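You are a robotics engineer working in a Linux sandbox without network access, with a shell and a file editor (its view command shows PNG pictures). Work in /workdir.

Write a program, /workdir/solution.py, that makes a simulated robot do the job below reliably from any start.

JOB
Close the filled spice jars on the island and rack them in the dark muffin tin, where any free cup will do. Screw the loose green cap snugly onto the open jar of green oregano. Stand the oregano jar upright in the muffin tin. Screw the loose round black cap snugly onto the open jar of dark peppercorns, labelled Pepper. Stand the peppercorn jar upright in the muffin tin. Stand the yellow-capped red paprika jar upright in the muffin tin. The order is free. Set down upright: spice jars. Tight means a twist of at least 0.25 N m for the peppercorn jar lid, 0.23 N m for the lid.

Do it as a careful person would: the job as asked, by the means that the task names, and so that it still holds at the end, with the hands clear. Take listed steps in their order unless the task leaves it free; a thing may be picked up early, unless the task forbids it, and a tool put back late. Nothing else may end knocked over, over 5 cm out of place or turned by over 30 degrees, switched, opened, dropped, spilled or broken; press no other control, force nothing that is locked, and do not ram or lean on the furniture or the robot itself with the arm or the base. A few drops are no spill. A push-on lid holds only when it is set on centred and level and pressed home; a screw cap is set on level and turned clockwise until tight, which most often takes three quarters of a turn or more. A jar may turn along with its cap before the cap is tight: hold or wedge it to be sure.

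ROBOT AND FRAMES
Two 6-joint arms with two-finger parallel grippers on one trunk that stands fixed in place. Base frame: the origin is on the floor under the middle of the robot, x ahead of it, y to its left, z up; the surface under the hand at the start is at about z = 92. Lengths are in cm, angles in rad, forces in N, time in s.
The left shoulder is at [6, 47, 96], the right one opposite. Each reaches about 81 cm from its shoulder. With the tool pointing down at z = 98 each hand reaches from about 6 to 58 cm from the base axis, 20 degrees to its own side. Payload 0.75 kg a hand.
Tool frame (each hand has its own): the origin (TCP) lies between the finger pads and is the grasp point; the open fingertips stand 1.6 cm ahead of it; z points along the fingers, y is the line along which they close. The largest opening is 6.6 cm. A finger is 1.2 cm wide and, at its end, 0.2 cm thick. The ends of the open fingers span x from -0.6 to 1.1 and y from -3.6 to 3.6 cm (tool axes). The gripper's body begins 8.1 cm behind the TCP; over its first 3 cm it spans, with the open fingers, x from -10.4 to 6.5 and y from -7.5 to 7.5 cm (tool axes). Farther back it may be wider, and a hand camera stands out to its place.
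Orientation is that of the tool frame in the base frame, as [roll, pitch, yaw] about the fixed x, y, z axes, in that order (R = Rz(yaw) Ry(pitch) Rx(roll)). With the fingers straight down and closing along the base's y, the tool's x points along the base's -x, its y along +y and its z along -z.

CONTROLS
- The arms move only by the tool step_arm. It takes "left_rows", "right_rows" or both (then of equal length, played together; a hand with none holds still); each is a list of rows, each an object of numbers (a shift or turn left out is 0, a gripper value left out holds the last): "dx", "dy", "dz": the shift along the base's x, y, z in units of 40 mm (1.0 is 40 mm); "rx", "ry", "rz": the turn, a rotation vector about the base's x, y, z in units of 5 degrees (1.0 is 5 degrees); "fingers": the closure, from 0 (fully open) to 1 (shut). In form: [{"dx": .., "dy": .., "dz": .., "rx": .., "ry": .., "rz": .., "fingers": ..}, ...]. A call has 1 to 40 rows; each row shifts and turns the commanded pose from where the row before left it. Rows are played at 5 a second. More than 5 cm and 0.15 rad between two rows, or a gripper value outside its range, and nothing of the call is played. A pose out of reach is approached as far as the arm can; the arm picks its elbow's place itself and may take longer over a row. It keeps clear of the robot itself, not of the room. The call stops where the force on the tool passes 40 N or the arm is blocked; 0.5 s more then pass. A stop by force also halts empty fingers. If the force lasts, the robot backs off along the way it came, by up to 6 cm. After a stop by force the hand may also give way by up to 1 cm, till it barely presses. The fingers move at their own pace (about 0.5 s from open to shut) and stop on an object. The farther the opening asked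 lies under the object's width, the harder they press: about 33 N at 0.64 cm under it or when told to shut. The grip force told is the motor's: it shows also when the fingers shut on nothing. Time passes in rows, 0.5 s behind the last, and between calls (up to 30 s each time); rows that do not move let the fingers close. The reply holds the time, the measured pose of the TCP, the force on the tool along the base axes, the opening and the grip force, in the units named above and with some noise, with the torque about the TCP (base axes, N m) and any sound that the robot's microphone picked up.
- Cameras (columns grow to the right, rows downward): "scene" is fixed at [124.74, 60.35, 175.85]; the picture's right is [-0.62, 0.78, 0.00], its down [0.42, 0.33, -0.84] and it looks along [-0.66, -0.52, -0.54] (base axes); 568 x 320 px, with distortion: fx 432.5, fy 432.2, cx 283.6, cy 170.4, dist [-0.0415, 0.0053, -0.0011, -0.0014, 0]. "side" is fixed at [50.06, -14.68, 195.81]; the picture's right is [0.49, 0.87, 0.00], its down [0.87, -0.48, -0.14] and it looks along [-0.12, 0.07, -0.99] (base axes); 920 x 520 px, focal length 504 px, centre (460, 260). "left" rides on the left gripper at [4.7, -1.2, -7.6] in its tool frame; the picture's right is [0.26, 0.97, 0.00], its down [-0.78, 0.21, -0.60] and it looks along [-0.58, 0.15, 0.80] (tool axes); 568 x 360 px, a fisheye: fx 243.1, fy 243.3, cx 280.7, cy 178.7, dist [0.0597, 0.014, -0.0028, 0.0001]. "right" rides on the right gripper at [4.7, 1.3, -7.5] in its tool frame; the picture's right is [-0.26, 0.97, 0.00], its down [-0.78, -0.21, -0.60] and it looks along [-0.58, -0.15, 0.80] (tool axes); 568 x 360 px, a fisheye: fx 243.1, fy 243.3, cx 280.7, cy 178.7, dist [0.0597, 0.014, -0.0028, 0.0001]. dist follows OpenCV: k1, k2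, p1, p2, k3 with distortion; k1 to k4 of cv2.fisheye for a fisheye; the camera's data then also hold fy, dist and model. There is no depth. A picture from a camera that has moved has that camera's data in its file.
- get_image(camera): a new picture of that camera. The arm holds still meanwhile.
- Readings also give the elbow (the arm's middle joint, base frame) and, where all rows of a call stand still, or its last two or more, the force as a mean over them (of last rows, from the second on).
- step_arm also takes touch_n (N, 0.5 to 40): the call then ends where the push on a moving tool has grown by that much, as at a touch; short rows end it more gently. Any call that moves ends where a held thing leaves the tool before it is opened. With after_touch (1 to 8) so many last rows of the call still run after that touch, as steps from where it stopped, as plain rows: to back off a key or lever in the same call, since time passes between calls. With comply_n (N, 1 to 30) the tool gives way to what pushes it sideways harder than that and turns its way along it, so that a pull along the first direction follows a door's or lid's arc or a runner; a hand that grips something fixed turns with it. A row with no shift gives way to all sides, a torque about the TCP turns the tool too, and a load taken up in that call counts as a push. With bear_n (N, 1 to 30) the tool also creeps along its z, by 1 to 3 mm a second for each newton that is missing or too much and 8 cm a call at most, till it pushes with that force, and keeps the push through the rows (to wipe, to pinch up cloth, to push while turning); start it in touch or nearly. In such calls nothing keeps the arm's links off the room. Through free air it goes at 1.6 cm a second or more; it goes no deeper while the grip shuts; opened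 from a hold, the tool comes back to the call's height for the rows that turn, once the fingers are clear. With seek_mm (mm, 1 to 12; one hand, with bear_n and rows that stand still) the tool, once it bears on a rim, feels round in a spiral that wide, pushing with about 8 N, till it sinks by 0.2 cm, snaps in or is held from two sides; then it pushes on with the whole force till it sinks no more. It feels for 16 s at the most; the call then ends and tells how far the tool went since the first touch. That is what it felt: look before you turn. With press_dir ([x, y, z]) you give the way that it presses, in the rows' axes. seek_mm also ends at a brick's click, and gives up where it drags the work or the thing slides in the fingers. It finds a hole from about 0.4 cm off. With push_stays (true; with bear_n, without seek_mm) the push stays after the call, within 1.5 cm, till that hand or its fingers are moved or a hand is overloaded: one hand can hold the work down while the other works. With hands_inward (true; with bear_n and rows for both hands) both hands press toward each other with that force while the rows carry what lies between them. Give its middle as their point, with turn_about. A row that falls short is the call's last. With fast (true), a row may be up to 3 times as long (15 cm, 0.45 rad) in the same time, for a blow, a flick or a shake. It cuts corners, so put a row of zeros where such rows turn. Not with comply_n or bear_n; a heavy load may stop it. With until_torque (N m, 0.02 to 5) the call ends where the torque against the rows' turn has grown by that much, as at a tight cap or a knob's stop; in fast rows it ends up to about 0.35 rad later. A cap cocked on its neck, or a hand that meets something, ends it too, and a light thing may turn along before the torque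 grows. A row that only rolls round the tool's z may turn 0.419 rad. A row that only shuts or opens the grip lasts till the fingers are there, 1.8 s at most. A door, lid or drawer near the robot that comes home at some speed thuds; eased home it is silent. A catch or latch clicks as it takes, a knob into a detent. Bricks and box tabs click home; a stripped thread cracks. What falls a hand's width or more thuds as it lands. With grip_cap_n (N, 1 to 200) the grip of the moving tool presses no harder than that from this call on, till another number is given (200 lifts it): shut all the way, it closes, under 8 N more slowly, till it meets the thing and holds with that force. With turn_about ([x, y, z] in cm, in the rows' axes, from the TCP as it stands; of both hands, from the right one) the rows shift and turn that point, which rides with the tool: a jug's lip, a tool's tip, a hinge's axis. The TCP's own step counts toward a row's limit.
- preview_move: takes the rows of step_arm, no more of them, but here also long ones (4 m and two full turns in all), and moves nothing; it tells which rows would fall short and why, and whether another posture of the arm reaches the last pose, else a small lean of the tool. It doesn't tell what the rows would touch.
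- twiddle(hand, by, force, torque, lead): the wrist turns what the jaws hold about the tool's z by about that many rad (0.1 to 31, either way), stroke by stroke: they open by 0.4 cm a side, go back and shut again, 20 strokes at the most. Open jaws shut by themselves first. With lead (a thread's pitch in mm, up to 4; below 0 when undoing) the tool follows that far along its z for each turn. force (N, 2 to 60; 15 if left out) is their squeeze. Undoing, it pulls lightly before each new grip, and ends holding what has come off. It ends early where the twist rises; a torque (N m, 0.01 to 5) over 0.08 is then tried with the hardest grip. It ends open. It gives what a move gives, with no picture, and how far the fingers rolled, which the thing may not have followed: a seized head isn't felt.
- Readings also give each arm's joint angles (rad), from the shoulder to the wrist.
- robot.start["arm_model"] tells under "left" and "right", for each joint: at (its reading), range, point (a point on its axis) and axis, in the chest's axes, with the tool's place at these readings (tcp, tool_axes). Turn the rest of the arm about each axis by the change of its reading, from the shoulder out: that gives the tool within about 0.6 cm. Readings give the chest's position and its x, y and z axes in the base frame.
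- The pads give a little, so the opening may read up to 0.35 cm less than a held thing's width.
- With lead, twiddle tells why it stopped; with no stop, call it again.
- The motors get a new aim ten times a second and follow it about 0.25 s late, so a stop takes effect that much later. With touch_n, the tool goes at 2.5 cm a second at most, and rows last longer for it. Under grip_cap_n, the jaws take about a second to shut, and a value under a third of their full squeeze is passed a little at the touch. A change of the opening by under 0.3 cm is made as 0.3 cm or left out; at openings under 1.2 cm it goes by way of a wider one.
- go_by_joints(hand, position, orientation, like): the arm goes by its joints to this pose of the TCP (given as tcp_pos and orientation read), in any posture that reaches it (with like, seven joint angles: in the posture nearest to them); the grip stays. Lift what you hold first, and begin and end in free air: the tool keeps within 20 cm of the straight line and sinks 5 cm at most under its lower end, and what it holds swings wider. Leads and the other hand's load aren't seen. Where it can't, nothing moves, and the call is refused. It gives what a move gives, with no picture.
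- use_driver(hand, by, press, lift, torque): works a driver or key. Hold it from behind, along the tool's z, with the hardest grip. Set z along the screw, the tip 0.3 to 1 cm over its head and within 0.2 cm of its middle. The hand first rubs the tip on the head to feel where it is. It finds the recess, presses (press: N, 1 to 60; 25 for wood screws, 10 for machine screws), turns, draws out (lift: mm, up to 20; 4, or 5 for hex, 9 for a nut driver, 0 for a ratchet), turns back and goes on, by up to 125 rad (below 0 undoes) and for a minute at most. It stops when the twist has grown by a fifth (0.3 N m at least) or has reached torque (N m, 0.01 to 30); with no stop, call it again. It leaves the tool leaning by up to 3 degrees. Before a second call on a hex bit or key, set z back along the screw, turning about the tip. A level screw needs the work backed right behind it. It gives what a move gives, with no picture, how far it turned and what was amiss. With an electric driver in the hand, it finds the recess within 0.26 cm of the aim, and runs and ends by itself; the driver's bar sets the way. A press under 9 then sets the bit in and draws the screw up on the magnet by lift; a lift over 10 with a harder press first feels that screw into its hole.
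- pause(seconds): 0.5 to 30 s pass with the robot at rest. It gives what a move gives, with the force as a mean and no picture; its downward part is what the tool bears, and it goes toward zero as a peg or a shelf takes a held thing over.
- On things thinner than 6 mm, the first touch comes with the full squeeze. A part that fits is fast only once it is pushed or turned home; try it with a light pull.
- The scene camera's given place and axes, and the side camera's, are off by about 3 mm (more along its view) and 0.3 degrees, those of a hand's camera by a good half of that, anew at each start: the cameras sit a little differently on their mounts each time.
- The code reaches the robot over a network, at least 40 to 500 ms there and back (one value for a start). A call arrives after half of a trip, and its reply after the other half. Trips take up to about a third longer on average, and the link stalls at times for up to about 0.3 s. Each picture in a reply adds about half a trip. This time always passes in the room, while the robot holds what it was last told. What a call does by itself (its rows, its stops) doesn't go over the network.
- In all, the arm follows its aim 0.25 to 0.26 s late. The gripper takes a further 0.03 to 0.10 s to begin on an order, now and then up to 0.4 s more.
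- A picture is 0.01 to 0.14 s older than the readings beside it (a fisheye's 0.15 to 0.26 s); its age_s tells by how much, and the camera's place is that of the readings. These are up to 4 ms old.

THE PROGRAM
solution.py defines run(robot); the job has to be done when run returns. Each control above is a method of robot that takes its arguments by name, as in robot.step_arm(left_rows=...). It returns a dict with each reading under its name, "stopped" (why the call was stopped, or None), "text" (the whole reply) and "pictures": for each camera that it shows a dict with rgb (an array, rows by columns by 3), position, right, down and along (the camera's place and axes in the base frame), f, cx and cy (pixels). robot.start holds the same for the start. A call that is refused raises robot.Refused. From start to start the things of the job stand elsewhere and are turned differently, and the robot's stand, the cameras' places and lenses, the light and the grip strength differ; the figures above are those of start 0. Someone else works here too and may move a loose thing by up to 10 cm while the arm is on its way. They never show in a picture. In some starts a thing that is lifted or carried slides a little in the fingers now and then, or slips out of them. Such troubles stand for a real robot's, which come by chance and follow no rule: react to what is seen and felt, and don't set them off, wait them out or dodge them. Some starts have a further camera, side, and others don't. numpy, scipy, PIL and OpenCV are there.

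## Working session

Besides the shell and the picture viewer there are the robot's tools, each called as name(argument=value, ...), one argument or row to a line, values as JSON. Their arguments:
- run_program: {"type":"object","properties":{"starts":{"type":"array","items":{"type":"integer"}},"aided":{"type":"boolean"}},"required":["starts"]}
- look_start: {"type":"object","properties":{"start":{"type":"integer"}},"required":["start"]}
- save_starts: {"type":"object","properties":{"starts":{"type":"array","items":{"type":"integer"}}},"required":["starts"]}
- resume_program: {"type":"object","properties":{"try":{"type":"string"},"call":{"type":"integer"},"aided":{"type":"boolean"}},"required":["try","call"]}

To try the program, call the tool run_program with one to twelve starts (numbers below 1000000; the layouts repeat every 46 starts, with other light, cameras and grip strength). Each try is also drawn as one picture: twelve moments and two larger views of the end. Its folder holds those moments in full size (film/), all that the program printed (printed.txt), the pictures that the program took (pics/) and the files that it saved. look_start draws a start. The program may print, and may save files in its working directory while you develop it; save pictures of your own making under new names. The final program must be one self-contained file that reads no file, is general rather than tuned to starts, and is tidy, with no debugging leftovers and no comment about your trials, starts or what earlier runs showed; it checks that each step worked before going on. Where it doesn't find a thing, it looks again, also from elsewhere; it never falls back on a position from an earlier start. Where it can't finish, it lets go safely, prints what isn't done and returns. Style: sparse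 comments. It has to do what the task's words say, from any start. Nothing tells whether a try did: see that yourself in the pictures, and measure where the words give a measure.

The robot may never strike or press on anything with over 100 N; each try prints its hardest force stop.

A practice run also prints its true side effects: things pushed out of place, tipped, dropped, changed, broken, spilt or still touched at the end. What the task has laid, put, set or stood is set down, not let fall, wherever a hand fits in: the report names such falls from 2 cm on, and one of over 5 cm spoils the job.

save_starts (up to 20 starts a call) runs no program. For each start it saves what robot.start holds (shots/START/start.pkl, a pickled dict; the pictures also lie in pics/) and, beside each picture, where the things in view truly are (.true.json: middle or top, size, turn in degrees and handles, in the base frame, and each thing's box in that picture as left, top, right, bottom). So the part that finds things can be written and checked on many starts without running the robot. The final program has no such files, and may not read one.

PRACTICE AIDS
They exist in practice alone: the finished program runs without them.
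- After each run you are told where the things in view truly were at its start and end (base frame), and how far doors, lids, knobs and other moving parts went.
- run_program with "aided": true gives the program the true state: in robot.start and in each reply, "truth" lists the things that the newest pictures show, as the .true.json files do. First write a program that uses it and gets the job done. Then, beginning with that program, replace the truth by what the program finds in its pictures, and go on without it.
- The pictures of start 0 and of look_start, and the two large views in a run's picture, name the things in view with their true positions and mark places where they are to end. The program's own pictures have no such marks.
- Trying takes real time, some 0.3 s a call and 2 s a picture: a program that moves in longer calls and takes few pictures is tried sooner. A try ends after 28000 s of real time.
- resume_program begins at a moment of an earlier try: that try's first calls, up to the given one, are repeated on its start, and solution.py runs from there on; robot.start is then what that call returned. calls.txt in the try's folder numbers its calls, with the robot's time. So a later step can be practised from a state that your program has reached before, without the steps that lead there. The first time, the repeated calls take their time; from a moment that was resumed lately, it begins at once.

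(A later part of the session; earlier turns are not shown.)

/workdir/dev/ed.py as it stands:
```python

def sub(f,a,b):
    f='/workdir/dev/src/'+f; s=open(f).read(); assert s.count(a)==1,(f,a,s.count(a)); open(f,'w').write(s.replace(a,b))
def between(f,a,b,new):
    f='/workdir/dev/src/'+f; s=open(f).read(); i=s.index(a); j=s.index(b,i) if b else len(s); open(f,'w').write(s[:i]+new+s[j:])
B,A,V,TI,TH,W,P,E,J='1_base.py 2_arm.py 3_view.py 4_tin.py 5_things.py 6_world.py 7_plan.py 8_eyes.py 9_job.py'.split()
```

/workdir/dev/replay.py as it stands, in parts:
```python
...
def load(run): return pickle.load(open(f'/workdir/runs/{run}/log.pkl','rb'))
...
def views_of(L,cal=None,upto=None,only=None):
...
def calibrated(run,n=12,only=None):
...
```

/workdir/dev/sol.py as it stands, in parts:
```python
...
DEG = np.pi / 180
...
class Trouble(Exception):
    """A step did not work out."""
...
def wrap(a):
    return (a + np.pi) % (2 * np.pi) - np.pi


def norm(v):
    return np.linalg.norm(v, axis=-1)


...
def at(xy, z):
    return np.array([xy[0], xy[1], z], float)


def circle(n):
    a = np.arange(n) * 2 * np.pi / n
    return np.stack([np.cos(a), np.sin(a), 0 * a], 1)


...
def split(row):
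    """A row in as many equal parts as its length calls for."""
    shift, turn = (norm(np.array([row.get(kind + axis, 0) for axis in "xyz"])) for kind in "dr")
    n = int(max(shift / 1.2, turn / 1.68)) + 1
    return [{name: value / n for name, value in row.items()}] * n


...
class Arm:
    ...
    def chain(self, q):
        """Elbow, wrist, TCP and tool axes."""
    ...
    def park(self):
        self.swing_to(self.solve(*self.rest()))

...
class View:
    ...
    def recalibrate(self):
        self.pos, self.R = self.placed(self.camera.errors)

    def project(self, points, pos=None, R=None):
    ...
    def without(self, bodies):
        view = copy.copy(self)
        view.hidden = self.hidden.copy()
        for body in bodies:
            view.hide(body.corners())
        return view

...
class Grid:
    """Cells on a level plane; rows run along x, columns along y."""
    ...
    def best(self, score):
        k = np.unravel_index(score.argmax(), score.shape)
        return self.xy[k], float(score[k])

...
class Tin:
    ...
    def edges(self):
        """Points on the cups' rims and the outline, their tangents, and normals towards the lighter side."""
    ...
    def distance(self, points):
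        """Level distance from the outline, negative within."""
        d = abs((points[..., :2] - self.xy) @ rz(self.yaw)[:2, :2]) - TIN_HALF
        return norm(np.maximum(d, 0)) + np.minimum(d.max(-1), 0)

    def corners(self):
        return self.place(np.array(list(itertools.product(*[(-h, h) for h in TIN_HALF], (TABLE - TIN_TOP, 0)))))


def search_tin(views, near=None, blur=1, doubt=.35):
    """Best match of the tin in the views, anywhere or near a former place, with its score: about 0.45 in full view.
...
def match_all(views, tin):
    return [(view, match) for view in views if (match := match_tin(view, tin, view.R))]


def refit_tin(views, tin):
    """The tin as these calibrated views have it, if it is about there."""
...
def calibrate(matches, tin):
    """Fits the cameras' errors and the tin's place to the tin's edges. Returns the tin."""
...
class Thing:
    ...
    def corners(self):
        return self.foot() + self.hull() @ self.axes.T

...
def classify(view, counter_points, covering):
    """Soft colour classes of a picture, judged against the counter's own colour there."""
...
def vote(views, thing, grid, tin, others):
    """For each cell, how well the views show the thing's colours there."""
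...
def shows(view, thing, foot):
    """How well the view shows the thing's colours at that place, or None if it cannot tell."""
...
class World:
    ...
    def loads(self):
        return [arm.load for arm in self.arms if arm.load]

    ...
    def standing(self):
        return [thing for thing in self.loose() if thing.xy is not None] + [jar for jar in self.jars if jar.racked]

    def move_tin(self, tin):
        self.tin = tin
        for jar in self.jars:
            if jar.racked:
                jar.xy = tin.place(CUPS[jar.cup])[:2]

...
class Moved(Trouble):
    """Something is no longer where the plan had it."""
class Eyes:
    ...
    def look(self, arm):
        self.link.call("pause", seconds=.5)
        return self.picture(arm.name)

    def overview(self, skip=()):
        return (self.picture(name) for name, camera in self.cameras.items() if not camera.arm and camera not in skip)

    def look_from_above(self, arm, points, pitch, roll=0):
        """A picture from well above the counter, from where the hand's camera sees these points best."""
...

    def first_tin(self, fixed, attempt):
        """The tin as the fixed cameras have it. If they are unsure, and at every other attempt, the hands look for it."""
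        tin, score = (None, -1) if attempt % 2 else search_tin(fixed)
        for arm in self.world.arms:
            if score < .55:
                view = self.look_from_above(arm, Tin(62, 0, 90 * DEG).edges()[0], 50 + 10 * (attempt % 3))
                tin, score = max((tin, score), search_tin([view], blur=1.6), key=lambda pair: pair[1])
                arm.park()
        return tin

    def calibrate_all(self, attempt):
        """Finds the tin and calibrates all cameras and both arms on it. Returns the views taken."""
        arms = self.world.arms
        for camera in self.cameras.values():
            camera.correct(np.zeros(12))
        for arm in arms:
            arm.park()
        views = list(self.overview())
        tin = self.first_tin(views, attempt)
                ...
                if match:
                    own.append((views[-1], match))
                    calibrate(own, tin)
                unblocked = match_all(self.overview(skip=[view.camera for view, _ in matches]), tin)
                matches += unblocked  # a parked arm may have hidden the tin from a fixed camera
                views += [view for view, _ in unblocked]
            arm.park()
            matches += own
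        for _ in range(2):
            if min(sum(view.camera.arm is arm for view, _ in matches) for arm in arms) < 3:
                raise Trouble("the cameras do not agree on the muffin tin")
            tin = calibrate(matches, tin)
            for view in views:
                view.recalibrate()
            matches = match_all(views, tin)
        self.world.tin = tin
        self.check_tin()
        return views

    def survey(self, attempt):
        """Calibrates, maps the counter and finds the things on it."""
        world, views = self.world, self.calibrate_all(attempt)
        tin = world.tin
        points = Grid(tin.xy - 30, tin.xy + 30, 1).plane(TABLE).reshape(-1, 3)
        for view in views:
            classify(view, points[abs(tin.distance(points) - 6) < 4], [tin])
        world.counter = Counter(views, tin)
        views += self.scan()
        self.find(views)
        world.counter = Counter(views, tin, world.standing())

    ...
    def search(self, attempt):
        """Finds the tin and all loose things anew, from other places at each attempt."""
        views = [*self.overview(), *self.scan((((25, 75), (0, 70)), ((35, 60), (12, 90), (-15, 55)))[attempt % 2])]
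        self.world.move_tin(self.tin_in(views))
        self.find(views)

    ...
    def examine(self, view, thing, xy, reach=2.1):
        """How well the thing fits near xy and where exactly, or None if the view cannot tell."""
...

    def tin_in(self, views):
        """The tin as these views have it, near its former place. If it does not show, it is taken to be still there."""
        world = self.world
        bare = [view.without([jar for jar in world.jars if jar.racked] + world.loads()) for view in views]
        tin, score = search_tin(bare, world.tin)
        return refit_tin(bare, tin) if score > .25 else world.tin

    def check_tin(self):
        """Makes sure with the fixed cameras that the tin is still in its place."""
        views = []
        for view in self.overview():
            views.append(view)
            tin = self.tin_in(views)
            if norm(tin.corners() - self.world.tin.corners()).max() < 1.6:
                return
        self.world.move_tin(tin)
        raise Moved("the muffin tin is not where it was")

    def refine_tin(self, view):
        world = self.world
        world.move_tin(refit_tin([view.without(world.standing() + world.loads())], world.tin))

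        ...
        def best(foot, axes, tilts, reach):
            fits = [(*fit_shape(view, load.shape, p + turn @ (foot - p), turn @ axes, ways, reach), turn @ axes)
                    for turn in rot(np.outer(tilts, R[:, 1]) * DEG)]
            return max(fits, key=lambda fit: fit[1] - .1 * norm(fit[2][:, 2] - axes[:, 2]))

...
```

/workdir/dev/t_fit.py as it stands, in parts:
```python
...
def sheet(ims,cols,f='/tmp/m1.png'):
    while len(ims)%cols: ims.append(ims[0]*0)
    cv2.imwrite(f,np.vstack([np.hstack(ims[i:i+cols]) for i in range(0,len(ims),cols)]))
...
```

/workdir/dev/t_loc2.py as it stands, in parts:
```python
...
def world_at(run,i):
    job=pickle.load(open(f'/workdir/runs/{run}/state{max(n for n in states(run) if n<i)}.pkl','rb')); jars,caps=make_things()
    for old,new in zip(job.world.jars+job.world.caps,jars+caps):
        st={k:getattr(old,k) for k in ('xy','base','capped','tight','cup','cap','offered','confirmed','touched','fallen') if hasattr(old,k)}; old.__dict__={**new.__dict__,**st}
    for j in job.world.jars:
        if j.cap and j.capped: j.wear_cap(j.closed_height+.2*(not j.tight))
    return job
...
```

```bash
cd /workdir/dev; python3 - <<'EOF'
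import sys; sys.path.insert(0,'/workdir/dev')
from ed import *
between(E,'    def first_tin(self, fixed, attempt):','    def calibrate_all(','''    def first_tin(self, fixed, attempt):
        """The tin as the fixed cameras have it. If they are unsure, and at every other attempt, the hands look for it."""
        tin, score = search_tin(fixed)
        if score > .25 and attempt % 2 == 0:
            return tin
        sightings = []
        for arm in self.world.arms:
            view = self.look_from_above(arm, Tin(62, 0, 90 * DEG).edges()[0], 50 + 10 * (attempt % 3))
            sightings.append(search_tin([view], blur=1.6, doubt=0))
            arm.park()
        return max(sightings, key=lambda pair: pair[1])[0]

''')
between(E,'''        for _ in range(2):
            if min(sum(view.camera.arm''','    def survey(','''        for _ in range(2):
            if min(sum(view.camera.arm is arm for view, _ in matches) for arm in arms) < 3:
                raise Trouble("the cameras do not agree on the muffin tin")
            self.world.tin = calibrate(matches, tin)
            for view in views:
                view.recalibrate()
            tin = self.tin_in(views) or self.world.tin
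            matches = match_all(views, tin)
        self.check_tin()
        return views

''')
sub(E,'self.world.move_tin(self.tin_in(views))','self.world.move_tin(self.tin_in(views) or self.world.tin)')
between(E,'    def tin_in(self, views):','    def refine_tin(','''    def tin_in(self, views):
        """The tin as these views have it, near its former place, or None if too little of it shows."""
        world = self.world
        bare = [view.without([jar for jar in world.jars if jar.racked] + world.loads()) for view in views]
        tin, score = search_tin(bare, world.tin)
        return refit_tin(bare, tin) if score > .11 else None

    def check_tin(self):
        """Makes sure that the tin is still in its place, with one camera after the other till one says so."""
        views, tin = [], None
        for view in itertools.chain(self.overview(), (self.look(load.arm) for load in self.world.loads())):
            views.append(view)
            tin = self.tin_in(views)
            if tin and norm(tin.corners() - self.world.tin.corners()).max() < 1.6:
                return
        if tin:
            self.world.move_tin(tin)
            raise Moved("the muffin tin is not where it was")

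''')
EOF
sed -i "s/^_wrap(Eyes, 'tin_in'.*/_wrap(Eyes, 'tin_in', lambda s, r, v: note('tin', len(v), '%.1f' % norm(r.corners() - s.world.tin.corners()).max() if r else '-1'))/" trace.py
cat src/[1-9]_*.py > sol.py; cat > /tmp/t26.py <<'EOF'
# uncalibrated hand views: global search; calibrated survey views: near search from a one-cup shift; carrying views
import sys; sys.path.insert(0,'/workdir/dev')
from t_loc2 import *
rows=[]
for run in sorted(r.split('/')[-2] for r in glob.glob(f'/workdir/runs/{sys.argv[1]}/cal.pkl')):
    L=load(run); tin=Tin(*pickle.load(open(f'/workdir/runs/{run}/cal.pkl','rb'))[1]); arms,cams,V=views_of(L[:28]); out=[]
    for n in ('left','right'):
        v=next(v for v in V.values() if v.name==n)
        for doubt in (0,.15):
            t,sc=search_tin([v],blur=1.6,doubt=doubt); out.append('%s%.2f %4.1f %3.0f'%(n[0],sc,norm(t.xy-tin.xy),wrap(2*(t.yaw-tin.yaw))/2/DEG))
    del L,V
    print(run,*out,sep=' | ',flush=True)
EOF
(ulimit -v 2500000; timeout 560 python3 /tmp/t26.py '0[34][90]*')
```

```text
039_start228 | l0.63  0.8   5 | l0.50  0.8   5 | r0.34  3.4   5 | r0.23  3.4   5
039_start231 | l0.66  2.5  -1 | l0.52  2.5  -1 | r0.51  1.2  -1 | r0.39  1.2  -1
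039_start232 | l0.46  4.0  -2 | l0.35  4.0  -2 | r0.45  0.7  -4 | r0.33  0.7  -4
039_start233 | l0.52  1.0   5 | l0.39  1.0   5 | r0.48  2.0  -3 | r0.36  1.6  -3
039_start234 | l0.64  1.4   2 | l0.51  1.4   2 | r0.33  5.1   4 | r0.22  5.1   4
039_start235 | l0.64  1.6  -2 | l0.51  1.6  -2 | r0.43  2.9   2 | r0.32  2.9   2
039_start236 | l0.31 55.1 -74 | l0.17 58.9 -76 | r0.67  0.9   2 | r0.54  0.9   2
039_start237 | l0.62  1.5   0 | l0.49  1.5   0 | r0.32  5.0   4 | r0.20  5.0   4
039_start238 | l0.60  2.4   1 | l0.46  2.4   1 | r0.22  6.3   7 | r0.10  6.3   7
039_start239 | l0.35  2.3  -3 | l0.23  2.3  -3 | r0.61  2.5   1 | r0.48  2.5   1
039_start240 | l0.45  0.6   0 | l0.34  0.6   0 | r0.63  0.6   0 | r0.50  0.6   0
039_start241 | l0.59  1.7  -4 | l0.46  1.7  -4 | r0.53  2.4   2 | r0.40  2.4   2
040_start212 | l0.29 98.9  15 | l0.16 98.9  15 | r0.36  6.9  -1 | r0.27  6.9  -1
040_start242 | l0.51  4.7  -3 | l0.38  4.7  -3 | r0.55  2.0  -1 | r0.43  2.0  -1
040_start243 | l0.57  2.5  -1 | l0.44  2.5  -1 | r0.53  2.3   1 | r0.41  2.3   1
040_start244 | l0.64  0.7   0 | l0.51  0.7   0 | r0.27  6.4   2 | r0.16  6.4   2
040_start245 | l0.61  1.1   2 | l0.48  1.1   2 | r0.49  1.5   2 | r0.37  1.5   2
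040_start246 | l0.42  2.8  -5 | l0.29  2.8  -5 | r0.65  1.7   1 | r0.52  1.7   1
040_start247 | l0.53  2.7  -5 | l0.40  2.7  -5 | r0.23  6.3   1 | r0.12  6.3   1
040_start248 | l0.49  4.4  -0 | l0.35  4.4  -0 | r0.16 47.6 -36 | r0.07 63.9 -22
```

```bash
cd /workdir/dev; python3 - <<'EOF'
import sys; sys.path.insert(0,'/workdir/dev')
from ed import *
between(E,'    def first_tin(self, fixed, attempt):','    def calibrate_all(','''    def first_tin(self, fixed, attempt):
        """The tin as the fixed cameras have it. If they are unsure, and at every other attempt, the hands look for it."""
        (tin, score), sightings = search_tin(fixed), []
        for arm in self.world.arms:
            if attempt % 2 or score < .25:
                view = self.look_from_above(arm, Tin(62, 0, 90 * DEG).edges()[0], 50 + 10 * (attempt % 3))
                sightings.append(search_tin([view], blur=1.6, doubt=0))
                fixed = [*fixed, *self.overview()]
                tin, score = search_tin(fixed)
                arm.park()
        return max(sightings, key=lambda pair: pair[1])[0] if attempt % 2 or score < .25 else tin

''')
EOF
cat src/[1-9]_*.py > sol.py; awk '{n=substr($1,2)+0} n>=400' ../runs/040_start242/details.txt | grep -v "load\| tin 1" | cut -c1-100 | head -40; awk '{n=substr($1,2)+0} n>=484 && n<524' ../runs/040_start242/details.txt | cut -c1-100
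cat > /tmp/t27.py <<'EOF'
import sys; sys.path.insert(0,'/workdir/dev')
from t_loc2 import *
ims=[]
for run,i,n,true,tt in (('040_start242',524,7,(45,1.1),None),('040_start242',546,5,(45,1.1),None),('040_start247',403,7,(43.7,16.5),(59.4,17.8,104*DEG)),('040_start247',598,5,(43.7,16.5),(59.4,17.8,104*DEG))):
    L=load(run); pics=[k for k,l in enumerate(L) if l[0]=='get_image' and k<=i][-n:]; del L
    L,tin,arms,cams,V=calibrated(run,only=set(pics)); job=world_at(run,i+1); W=job.world; E=job.eyes; views=[V[k] for k in pics]
    print(run,i,W.tin,[(j.name[:3],j.xy,j.cup) for j in W.jars])
    jar=W.jars[2]; jar.xy=None; jar.fallen=None
    for v in views: classify(v,W.counter.points,W.standing())
    grid=Grid((20,-80),(85,80),.6); votes=vote(views,jar,grid,W.tin,W.standing()); true=np.array(true)
    print(' vote near',votes[norm(grid.xy-true)<2.5].max(),grid.best(votes),W.tin.distance(true),[E.examine(v,jar,true) for v in views])
    if len(ims)<6:
      for v in views[1:4]:
        im=v.rgb[...,::-1].copy(); x,y=v.project(at(true,98)); cv2.circle(im,(int(x),int(y)),22,(0,0,255),1); ims.append(im)
    del L,V
sheet(ims,3)
EOF
rm -f /tmp/m1.png; (ulimit -v 2500000; timeout 560 python3 /tmp/t27.py)
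```

```text
#403 loc pep d22 shift 0.14 err None 
#406 loc pep d18 shift 1.62 err None 
#409 loc pep d17 shift 0.08 err None 
#412 loc pep d14 shift 0.88 err None 
#415 loc pep d10 shift 2.19 err None 
#440 tin 7 0.6
#440 spot pep 0.46 [36.9  12.73]
#440 place pep 0.46 [36.9  12.73] None
#443 loc pep d22 shift 0.07 err None 
#446 loc pep d16 shift 0.46 err None 
#449 loc pep d13 shift 0.38 err None 
#455 grasp pep 4.49
#524 tin 7 0.4
#524 spot pep 0.13 [83.3  39.29]
#524 place pep 0.18 [ 53.92 -79.12] 60
#546 tin 5 0.2
#546 spot pep 0.20 [84.46 41.61]
#546 place pep 0.20 [84.46 41.61] None
#567 tin 7 0.2
#567 spot pep 0.13 [85.75 41.69]
#567 place pep 0.21 [ 54.55 -79.37] 60
#589 tin 5 0.2
#589 spot pep 0.19 [83.99 40.86]
#589 place pep 0.19 [83.99 40.86] None
#610 tin 7 0.1
#610 spot pep 0.13 [85.75 41.69]
#610 place pep 0.18 [ 54.84 -77.21] 45
#632 tin 5 0.1
#632 spot pep 0.22 [84.56 41.48]
#632 place pep 0.22 [84.56 41.48] None
#484 tin 1 8.4
#487 load pep moved 0.00 fit 0.32 foot [51.9  2.3 97.1] t1 None o4.49
#489 load pep moved 0.00 fit 0.32 foot [48.6  1.9 97.8] t0 None o4.49
#491 load pep moved 0.00 fit 0.32 foot [46.1  2.1 97. ] t0 None o4.49
#493 load pep moved 0.00 fit 0.32 foot [44.1  1.9 97. ] t0 None o4.49
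#494 tin 1 8.1
#499 load pep moved 0.00 fit 0.32 foot [44.3  1.7 91.9] t1 None o4.47
040_start242 524 Tin(x=np.float64(61.33169785995285), y=np.float64(6.633366478436516), yaw=np.float64(1.593906384846579)) [('pap', array([53.29, -5.59]), 2), ('ore', array([52.74, 18.47]), 11), ('pep', array([ 53.92, -79.12]), None)]
 vote near 0.0 (array([48.2, -7.4]), 0.7423770492583842) 3.205201918298876 [(0.406572995215808, array([44.15,  2.2 ])), None, (0.20254407614604117, array([44.27,  2.1 ])), None, None, (0.3073091245774005, array([44.15,  1.99])), (0.23973322393118449, array([44.2 ,  1.37]))]
040_start242 546 Tin(x=np.float64(61.35111455247271), y=np.float64(6.615610626860846), yaw=np.float64(1.5874458044246016)) [('pap', array([53.23, -5.55]), 2), ('ore', array([52.83, 18.51]), 11), ('pep', array([84.46, 41.61]), None)]
 vote near 0.0 (array([45.8, -3.8]), 0.7625078237973727) 3.190676091695572 [(0.40346758737437793, array([44.15,  2.2 ])), (0.3738247418930562, array([44.34,  2.38])), None, (0.4196532919137283, array([44.07,  2.  ])), None]
040_start247 403 Tin(x=np.float64(59.111802188596116), y=np.float64(18.68858090741179), yaw=np.float64(1.8352088238618454)) [('pap', array([52.13, 12.64]), 5), ('ore', array([39.97, 29.7 ]), None), ('pep', array([82.9, 45.5]), None)]
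 vote near 0.6040351959084552 (array([80.6, 47.8]), 0.6450570186492938) 2.19815221336218 [(0.0, array([41.41, 14.78])), (0.0, array([45.25, 17.48])), (0.0, array([42.07, 14.58])), None, None, (0.041432733300938336, array([42.95, 17.66])), None]
040_start247 598 Tin(x=np.float64(59.459390744418556), y=np.float64(18.74510344900234), yaw=np.float64(1.8177728497082937)) [('pap', array([52.37, 12.82]), 5), ('ore', array([48.45, 28.38]), 11), ('pep', array([85.18, 40.26]), None)]
 vote near 0.16487223304648913 (array([ 77. , -49.4]), 0.5904660266308629) 2.580055941016111 [(0.4667900305098405, array([43.34, 17.4 ])), (0.24918184124269901, array([43.13, 16.98])), (0.17088097662973187, array([42.97, 15.95])), None, (0.2657422127866922, array([43.55, 16.02]))]
```

View /tmp/m1.png

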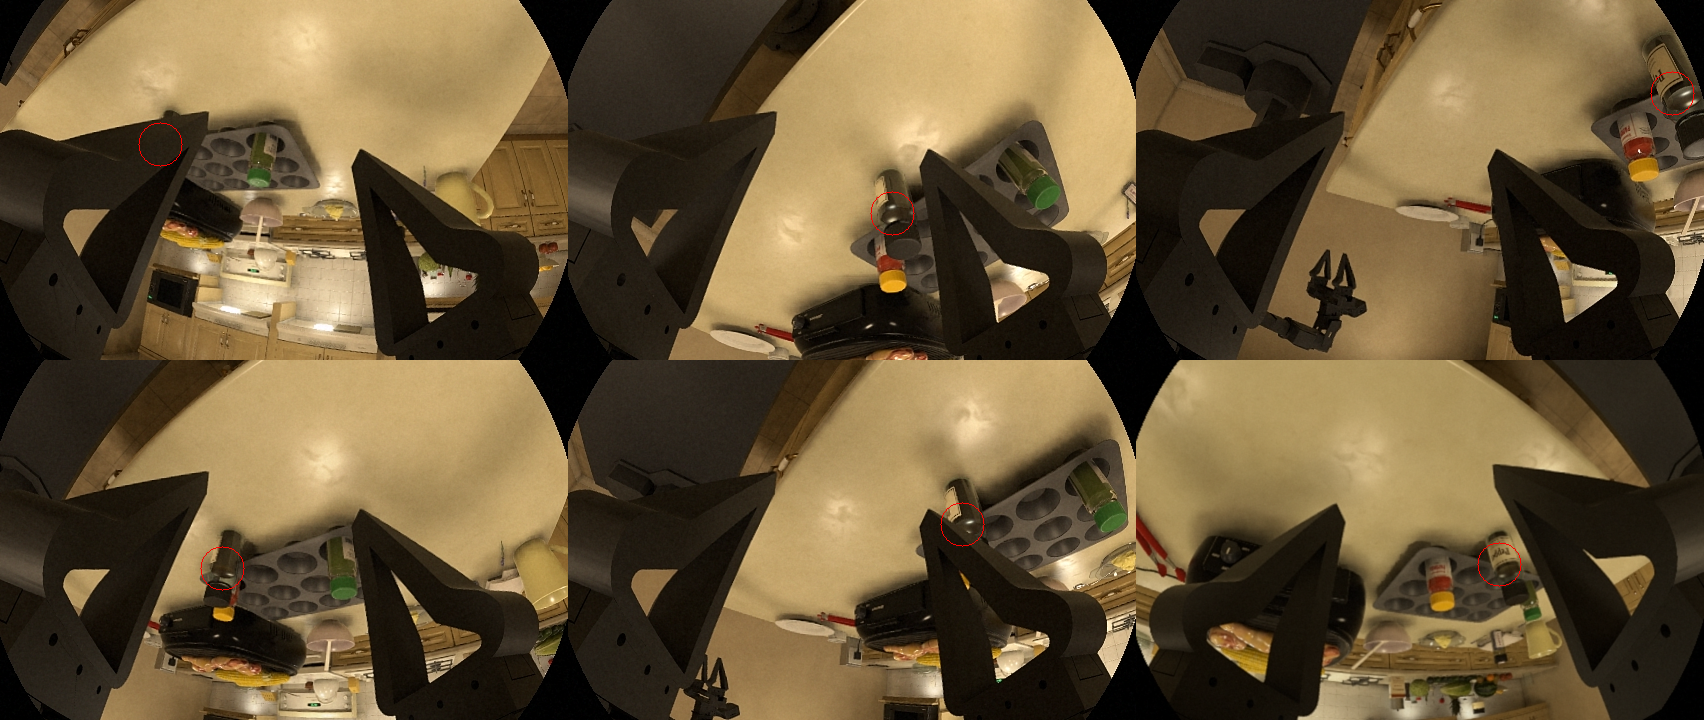

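```bash
cd /workdir/dev && wc -l src/*.py && cat src/5_things.py src/6_world.py
```

```text
   78 src/1_base.py
  225 src/2_arm.py
  161 src/3_view.py
  151 src/4_tin.py
  245 src/5_things.py
  174 src/6_world.py
  329 src/7_plan.py
  332 src/8_eyes.py
  399 src/9_job.py
 2094 total
# ---------------------------------------------------------------- jars and caps

CAP_RADIUS = 1.95
# Mixes of log RGB that are low on a thing of that colour and high around it.
CHANNELS = {"green": (1.2, -1.2, 0), "yellow": (0, -1, 1), "olive": (1.5, -2.5, 1), "red": (-1, 1, 0),
            "grey": (.33, .34, .33), "dark": (.14, .14, .14)}


@dataclass(frozen=True)
class Ring:
    """A level, round edge: all of it, its near half, or the half that looks the upper or the lower one."""
    channel: str
    radius: float
    height: float
    half: str
    lighter: int = 1  # outside or inside
    tube: float = 0  # radius of its cross-section

    def edge(self, eye):
        out, flip = circle(36), 1 if self.half == "near" or eye[2] > self.height else -1
        out = out[flip * {"all": 0, "upper": -1}.get(self.half, 1) * (out @ eye - self.radius) >= 0]
        points, tangents = out * self.radius + self.height * UP, np.cross(UP, out)
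        lighter = flip * self.lighter * unit(np.cross(tangents, eye - points))
        return points + self.tube * lighter, tangents, lighter


@dataclass(frozen=True)
class Flanks:
    """The two sides of a cylinder."""
    channel: str
    radius: float
    low: float
    high: float

    def edge(self, eye):
        gap = norm(eye[:2])
        heights = np.arange(self.low, self.high, .35 / np.clip(2 * gap / norm(eye), .1, 1))[:99 * (gap > 1.5 * self.radius)]
        angles = np.arctan2(eye[1], eye[0]) + np.array([-1, 1]) * np.arccos(min(1, self.radius / gap))
        out = np.repeat(np.c_[np.cos(angles), np.sin(angles), 0 * angles], len(heights), 0)
        return out * self.radius + np.tile(heights, 2)[:, None] * UP, UP + 0 * out, out


class Pattern:
    """The edges that a view shows on the near side of a jar, such as the print on its label."""
    channel = "grey"

    def __init__(self, view, radius, heights, foot, axes):
        eye = (view.pos - foot) @ axes
        angles = np.arctan2(eye[1], eye[0]) + np.arange(-.85, .85, .04 / radius)
        out = np.c_[np.cos(angles), np.sin(angles), 0 * angles]
        points = radius * out + np.arange(*heights, .04)[:, None, None] * UP
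        uv = view.project(foot + points @ axes.T)
        patch = cv2.GaussianBlur(sample(view.grey, uv), (0, 0), 1.5)
        rise, sweep = np.gradient(patch)
        strength = np.hypot(rise, sweep) * cv2.erode(view.sees(uv).astype(np.uint8), np.ones((7, 7)))
        rows, columns = np.nonzero((strength == ndimage.maximum_filter(strength, 3)) & (strength > .06))
        keep = np.argsort(-strength[rows, columns])[:100]
        rows, columns = rows[keep], columns[keep]
        lighter = unit(rise[rows, columns, None] * UP + sweep[rows, columns, None] * np.cross(UP, out[columns]))
        self.edges = points[rows, columns], np.cross(out[columns], lighter), lighter

    def edge(self, eye):
        return self.edges


def cap_shape(colour, low, high):
    radius = 1.94 if colour == "dark" else 1.87
    return (Ring(colour, radius, high - .08, "upper"), Ring(colour, radius, low, "near"),
            Flanks(colour, radius, low + .2, high - .2))


def spice_shape(colour):
    """Label, foot and sides of a short jar that is filled with a coloured spice."""
    return (Ring(colour, 2.15, 5.78, "near"), Ring("grey", 2.15, 5.78, "near"), Ring(colour, 2.05, .1, "near"),
            Flanks(colour, 2.1, 5.8, 7.4), Flanks("grey", 2.15, 5.8, 7.4))


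@dataclass(eq=False)
class Thing:
    name: str
    radius: float
    height: float
    grip_height: float
    marks: tuple  # colours along its axis: (colour, height)
    top: tuple  # edges
    body: tuple = ()
    xy: np.ndarray = None
    base: float = TABLE
    touched: bool = False
    fallen: float = None  # where its top points if it lies on its side; xy is then under its grip point

    @property
    def shape(self):
        sides = () if self.fallen is None else (Flanks(self.body[0].channel, self.radius - .05, .3, 5.6),)
        return self.body + self.top + sides

    @property
    def axes(self):
        return np.eye(3) if self.fallen is None else aim(self.fallen, 0)

    def foot(self, xy=None):
        under = at(self.xy if xy is None else xy, self.base)
        return under if self.fallen is None else under + self.radius * UP - self.grip_height * self.axes[:, 2]

    def grip_point(self, xy=None):
        return self.foot(xy) + self.grip_height * self.axes[:, 2]

    def patches(self):
        """Its colours and where they show, from its foot. On a fallen jar that is above the axis."""
        lift = 0 if self.fallen is None else .8
        return [(colour, height * self.axes[:, 2] + lift * UP) for colour, height in self.marks]

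    def hull(self):
        ring = 1.1 * self.radius * circle(8)
        return np.vstack([ring, ring + self.height * UP])

    def corners(self):
        return self.foot() + self.hull() @ self.axes.T

    def posts(self):
        """Upright cylinders that cover it, as x, y, radius and top."""
        if self.fallen is None:
            return [(*self.xy, self.radius, self.base + self.height)]
        middles = self.foot() + np.linspace(1.2, self.height - 1.2, 5)[:, None] * self.axes[:, 2]
        return [(x, y, self.radius, z + self.radius) for x, y, z in middles]


@dataclass(eq=False)
class Jar(Thing):
    cap: Thing = None
    closed_height: float = 0
    mouth: tuple = ()  # its edges as seen from straight above
    offered: bool = False  # its cap has been brought to its neck
    capped: bool = False
    tight: bool = False
    strains: int = 0  # strokes that met resistance without coming tight
    cup: int = None
    confirmed: bool = False  # it has been seen standing in its cup
    label: Pattern = None  # as it looked when it was set down

    def __post_init__(self):
        self.when_open = self.height, self.top, self.marks

    @property
    def racked(self):
        return self.cup is not None

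    def wear_cap(self, height):
        colour = self.cap.top[0].channel
        self.capped, self.height, self.marks = True, height, ((colour, height - .7),)
        top, rim, sides = cap_shape(colour, height - self.cap.height, height)
        self.top = (top, sides) if colour == "dark" else (top, rim, sides)

    def lose_cap(self):
        self.capped, (self.height, self.top, self.marks) = False, self.when_open


def make_things():
    green = Thing("green cap", CAP_RADIUS, 1.8, 1.95, (("green", 1.2),), cap_shape("green", 0, 1.8))
    black = Thing("black cap", CAP_RADIUS, 2.2, 2.15, (("dark", 1.4),), cap_shape("dark", 0, 2.2))
    paprika = Jar("paprika jar", 2.15, 10.3, 5.4, (("yellow", 9.7), ("warm", 7)), cap_shape("yellow", 8.45, 10.3),
                  spice_shape("red"), capped=True, tight=True)
    oregano = Jar("oregano jar", 2.15, 10.0, 5.4, (("olive", 5), ("olive", 6.2)),
                  (Flanks("grey", 1.72, 8.6, 9.8), Ring("grey", 1.42, 10, "all", -1)), spice_shape("olive"),
                  cap=green, closed_height=10.35, mouth=(Ring("olive", 1.33, 8.1, "all"), Ring("grey", 1.33, 8.1, "all")))
    collar, gap = Ring("dark", 1.8, 10.05, "all", 1, .14), Ring("dark", 1.8, 10.05, "all", -1, .14)
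    peppercorns = (Flanks("grey", 2.3, 3, 8.6), Flanks("dark", 1.98, 3, 7.4), Ring("dark", 2, 7.4, "upper"),
                   Ring("dark", 2, .45, "near"), Ring("grey", 2.3, 6.8, "near"), replace(collar, half="lower"))
    pepper = Jar("peppercorn jar", 2.3, 12.3, 6.0, (("dark", 6.5), ("dark", 7.3)), (collar, gap), peppercorns,
                 cap=black, closed_height=12.7, mouth=(collar, replace(gap, half="upper"), Ring("dark", 2.05, 7.5, "near")))
    return [paprika, oregano, pepper], [green, black]


def classify(view, counter_points, covering):
    """Soft colour classes of a picture, judged against the counter's own colour there."""
    uv = view.project(counter_points)
    seen = view.without(covering).sees(uv)
    if seen.sum() >= 40:
        near = np.argsort(norm(counter_points[seen] - view.pos))[:max(200, seen.sum() // 2)]
        shades = sample(view.log, uv[seen][near])
        view.camera.counter_shade = np.median(shades[shades[:, 1] >= np.median(shades[:, 1])], 0)
    if view.camera.counter_shade is None:
        return
    rel = cv2.GaussianBlur(view.log, (0, 0), .6) - view.camera.counter_shade
    u, v, light = rel[..., 0] - rel[..., 1], rel[..., 2] - rel[..., 1], rel[..., 1]
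    green, red = ramp(-u, .18, .33), ramp(u, .27, .45)
    yellow = ramp(-v, .4, .7) * ramp(u, .03, .1) * ramp(light, -.85, -.55)
    olive = ramp(-v, .1, .28) * ramp(-u, 0, .06) * (1 - green)
    dark = np.maximum(ramp(-light, .6, 1), ramp(-light, .35, .6) * ramp(v, .07, .14))  # a black cap shines grey
    view.colours = {"green": green, "yellow": yellow, "warm": np.maximum(red, yellow), "olive": olive,
                    "dark": dark * (1 - red) * (1 - green) * (1 - olive),
                    "counter": ramp(light, -.6, -.35) * ramp(-abs(u), -.1, -.06) * ramp(-abs(v), -.3, -.2)}


def vote(views, thing, grid, tin, others):
    """For each cell, how well the views show the thing's colours there."""
    total, weight = 0, 0
    for view in views:
        if view.colours is None:
            continue
        for colour, offset in thing.patches():
            points = grid.plane(0) + thing.foot((0, 0)) + offset
            uv = view.project(points)
            seen = view.without([*others, tin] if colour == "dark" else others).sees(uv).astype(np.float32)
            shade = sample(view.colours[colour], uv)
            across = unit(np.cross(thing.axes[:, 2], points - view.pos))
            beside = [sample(view.colours[colour], view.project(points + side * 3.3 * across)) for side in (-1, 1)]
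            inner = cv2.GaussianBlur(shade, (0, 0), .6 / grid.cell)
            w = cv2.erode(seen, np.ones((3, 3))) * np.minimum(1, 60 / norm(points - view.pos))
            total, weight = total + w * inner * (1 - beside[0]) * (1 - beside[1]), weight + w
    return total / (weight + .3)


def shows(view, thing, foot):
    """How well the view shows the thing's colours at that place, or None if it cannot tell."""
    colours, offsets = zip(*thing.patches())
    uv = view.project(foot + np.array(offsets)[:, None] + .6 * circle(6))
    if view.colours is None or view.sees(uv).mean() < .7:
        return None
    return float(np.mean([sample(view.colours[colour], part) for colour, part in zip(colours, uv)]))


def fit_shape(view, shape, foot, axes=np.eye(3), ways=np.eye(3)[:2], reach=2.1):
    """Shifts the shape along the ways onto the picture's edges. Returns its foot and the fit from 0 to 1."""
    pixel = norm(foot - view.pos) / view.focal[0]
    for span, step, blur in ((reach, .15, round(max(1.2, .1 / pixel), 1)), (.15, .05, 1), (.045, .015, 1)):
        lines = [step * np.arange(-n, n + 1) for n in np.round(np.ones(len(ways)) * span / step)]
        shifts = np.array(list(itertools.product(*lines))) @ ways
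        total, count, whole = 0, 0, 0
        for part in shape:
            if (part.channel, blur) not in view.fields:
                image = view.log @ np.array(CHANNELS[part.channel], np.float32)
                view.fields[part.channel, blur] = slopes(image, blur, .05 / blur)
            points, tangents, lighter = (v @ axes.T for v in part.edge((view.pos - foot) @ axes))
            if len(points):
                normal = view.outline(foot + points, tangents, lighter)[1]
                uv = view.project(foot + points + shifts[:, None])
                seen = view.sees(uv)
                total += ((sample(view.fields[part.channel, blur], uv) * normal).sum(2) * seen).sum(1)
                count, whole = count + seen.sum(1), whole + len(points)
        scores = total / np.sqrt((count + 1) * np.maximum(count, max(.7 * whole, 1)))
        foot = foot + shifts[scores.argmax()]
    return foot, float(scores.max())


# ---------------------------------------------------------------- free space

OPEN = 6.6
BULGES = np.vstack([[0, 0]] + [radius * circle(8)[:, :2] for radius in (7, 3.5, 12)])


def box(xs, ys, zs):
    return np.array(list(itertools.product(xs, ys, zs)), float)


FINGER = np.vstack([box((-.15 - .25 * d, .9 + .28 * d), (0, .2 + .46 * d), (1.6 - d,)) for d in np.arange(0, 6.6, 1.3)]
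                   + [box((-2.5, 2.7), (3.3,), (-7,))])
BODY = np.vstack([box((-2, 2), np.linspace(-7.6, 7.6, 7), (-7.8, -10.5)), box((4.3, 6.3), (-2.3, 2.3), (-7.6, -9.8)),
                  *[box((x,), (-2.1, 2.1), (z,)) for x, z in ((-10.2, -9.7), (-11.3, -12), (-6.3, -11.4), (-7.5, -14.2))]])


class Load:
    """A thing with its foot here, gripped in this pose. Its foot and axis are kept in the tool frame."""

    def __init__(self, thing, grip, foot, pose):
        self.thing, self.arm, self.pitch = thing, grip.arm, grip.pitch
        self.shape, self.fit, self.seen, self.balks = thing.shape, 0, True, 0
        self.sighted = None  # the foot as the hand's camera has it
        self.put(foot, thing.axes[:, 2], pose)
        self.as_taken = self.foot, self.axis

    def put(self, foot, axis, pose=None):
        p, R = pose or self.arm.pose()
        self.foot, self.axis = (foot - p) @ R, axis @ R

    def slid(self):
        return norm(self.foot - self.as_taken[0])

    def secure(self):
        return self.slid() < max(self.thing.height / 6, .9)

    def placed(self, as_taken=False):
        """Its foot and its axes in the base frame."""
        (p, R), (foot, axis) = self.arm.pose(), self.as_taken if as_taken else (self.foot, self.axis)
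        ahead = unit(np.cross([0, 1, 0], axis))
        return p + R @ foot, R @ np.column_stack([ahead, np.cross(axis, ahead), axis])

    def corners(self):
        foot, axes = self.placed()
        return foot + self.thing.hull() @ axes.T


def arm_points(arm, q, opening=OPEN, load=None):
    """Points that cover the hand, the forearm and the load, each with a level and an upright radius."""
    elbow, wrist, p, R = arm.chain(q)
    finger = FINGER + [0, opening / 2, 0]
    hand = p + np.vstack([finger, finger * [1, -1, 1], BODY]) @ R.T
    tube = np.vstack([np.linspace(p - 11.5 * R[:, 2], wrist, 4), np.linspace(wrist, elbow, 9)[1:]])
    parts = [np.c_[hand, np.zeros((len(hand), 2))], np.c_[tube, np.full((len(tube), 2), 3.3)]]
    if load:
        axis = p + np.linspace(load.foot, load.foot + load.axis * load.thing.height, 3) @ R.T
        parts.append(np.c_[axis, np.tile([1, norm((R @ load.axis)[:2])], (3, 1)) * load.thing.radius])
    return np.vstack(parts)


class Counter:
    """The counter top as the views show it: how much room there is at each place, and what else stands on it."""

    def __init__(self, views, tin, things=()):
        self.grid = grid = Grid((12, -90), (100, 90), 1)
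        points = grid.plane(TABLE)
        gap = tin.distance(points)
        total, weight, known = 0, 0, gap < 4
        for view in views:
            if view.colours:
                uv, ray = view.project(points), view.pos - points
                seen = view.without([tin, *things]).sees(uv)
                w = seen * unit(ray)[..., 2] ** 2 * np.minimum(1, 60 / norm(ray))
                total, weight = total + w * sample(view.colours["counter"], uv), weight + w
        for thing in things:
            known |= norm(grid.xy - thing.xy) < 6
        bare = ndimage.binary_opening(known | (total > .55 * weight) & (weight > .05), iterations=2)
        labels = ndimage.label(bare)[0]
        bare = labels == grid.lookup(labels, tin.xy)
        top = cv2.fillConvexPoly(np.zeros(bare.shape, np.uint8), cv2.convexHull(cv2.findNonZero(bare.astype(np.uint8))), 1)
        self.inside = ndimage.distance_transform_edt(top)
        foreign = ndimage.binary_opening(~bare & (self.inside > 4) & (weight > .3), iterations=3)
        self.foreign = ndimage.distance_transform_edt(~foreign) if foreign.any() else np.full(bare.shape, 99.)
        self.room = ndimage.distance_transform_edt(ndimage.binary_closing(bare, iterations=2))
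        self.points = points[bare & ~known][::3]


class World:
    """What is known of the scene, and the room that it leaves the arms."""

    def __init__(self, arms):
        self.arms, self.tin, self.counter = arms, None, None
        self.jars, self.caps = make_things()

    def loads(self):
        return [arm.load for arm in self.arms if arm.load]

    def loose(self):
        """The things that belong on the counter for now."""
        held = [load.thing for load in self.loads()]
        things = [jar for jar in self.jars if not jar.racked] + [jar.cap for jar in self.jars if not jar.capped]
        return [thing for thing in things if thing not in held]

    def standing(self):
        return [thing for thing in self.loose() if thing.xy is not None] + [jar for jar in self.jars if jar.racked]

    def move_tin(self, tin):
        self.tin = tin
        for jar in self.jars:
            if jar.racked:
                jar.xy = tin.place(CUPS[jar.cup])[:2]

    def other(self, arm):
        return self.arms[arm is self.arms[0]]

    def posts(self, skip=(), target=None):
        """The standing things as rows of x, y, radius and top; the open fingers may come closer to their target."""
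        posts = [(x, y, radius - .8 * (thing is target), top)
                 for thing in self.standing() if thing not in skip for x, y, radius, top in thing.posts()]
        return np.array(posts).reshape(-1, 4)

    def gaps(self, points, posts):
        """The level and the upright gap from each point to the counter, the tin, foreign things and each post."""
        level = np.column_stack([np.full(len(points), -9.), self.tin.distance(points),
                                 self.counter.grid.lookup(self.counter.foreign, points) + 1,
                                 distance.cdist(points[:, :2], posts[:, :2]) - posts[:, 2]])
        tops = np.r_[TABLE - 1.2, TIN_TOP - .8, TABLE + 14, posts[:, 3]]
        return level - points[:, 3:4], points[:, 2:3] - points[:, 4:] - tops

    def clearance(self, points, posts):
        return np.maximum(*self.gaps(points, posts)).min()

    def ways(self, arm, start, goal, posts, load=None, bulges=BULGES):
        """Ways between two sets of joint angles, with their costs. A load is kept low; an empty hand rises."""
        opening, low = 2 * load.thing.radius if load else OPEN, load is not None
        ends = [self.clearance(arm_points(arm, q, opening, load), posts) - .3 for q in (start, goal)]
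        for bulge in bulges:
            poses = arm.arc(start, goal, bulge, 1.6 if low else 3)
            poses[1:-1] = [arm.drawn_in(*pose) for pose in poses[1:-1]]
            p = np.array([point for point, _ in poses])
            run = np.r_[0, np.cumsum(norm(np.diff(p[:, :2], axis=0)))]
            margins = np.minimum(1.8, np.minimum(ends[0] + .2 * run, ends[1] + .2 * (run[-1] - run)))
            z = p[:, 2].copy()
            for k in range(1, len(p) - 1):
                level, upright = self.gaps(arm_points(arm, arm.solve(*poses[k]), opening, load), posts)
                least = p[k, 2] + margins[k] + .8 - upright[level < margins[k]].min()
                z[k] = max(least, min(p[0, 2], p[-1, 2]) if low else TABLE + 16 if run[-1] > 25 else p[k, 2])
            z = np.max(z - 1.3 * abs(run - run[:, None]), axis=1)
            lifted = [arm.drawn_in(at(point, height), R) for (point, R), height in zip(poses, z)]
            poses = poses[:1] + lifted[int(z[0] < p[0, 2] + .5):len(z) - int(z[-1] < p[-1, 2] + .5)] + poses[-1:]
            path = arm.through(poses, 1.92 if low else 3.6)
            smooth = all(arm.allows(q, .12) for q in path[1:]) and abs(np.diff(path, axis=0))[1:].max(initial=0) < .6
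            if smooth or not low:
                over_tin = ramp(-self.tin.distance(p), -2, 0)
                off_counter = ramp(-self.counter.grid.lookup(self.counter.inside, p), -4, 0)
                risk = np.mean(.5 * (z - z.min()) + 4 * over_tin + 12 * off_counter) if low else 0
                rise = z.max() - max(p[0, 2], p[-1, 2]) + 100 * (not smooth)
                yield run[-1] * (1 + risk) + (8 if low else 1) * rise, rise, path

    def route(self, arm, goal, target=None):
        """The best free way to these joint angles."""
        other = self.other(arm)
        theirs = arm_points(other, other.joints(), other.opening(), other.load)
        posts = np.vstack([self.posts(target=target), np.c_[theirs[:, [0, 1, 3]], theirs[:, 2] + theirs[:, 4]]])
        best = None
        for way in self.ways(arm, arm.joints(), goal, posts, arm.load):
            best = min(best or way, way, key=lambda way: way[0])
            if not arm.load and best[1] < 1:
                break
        if best is None:
            raise Trouble(f"no free way for the {arm.name} arm")
        return best[2]
```

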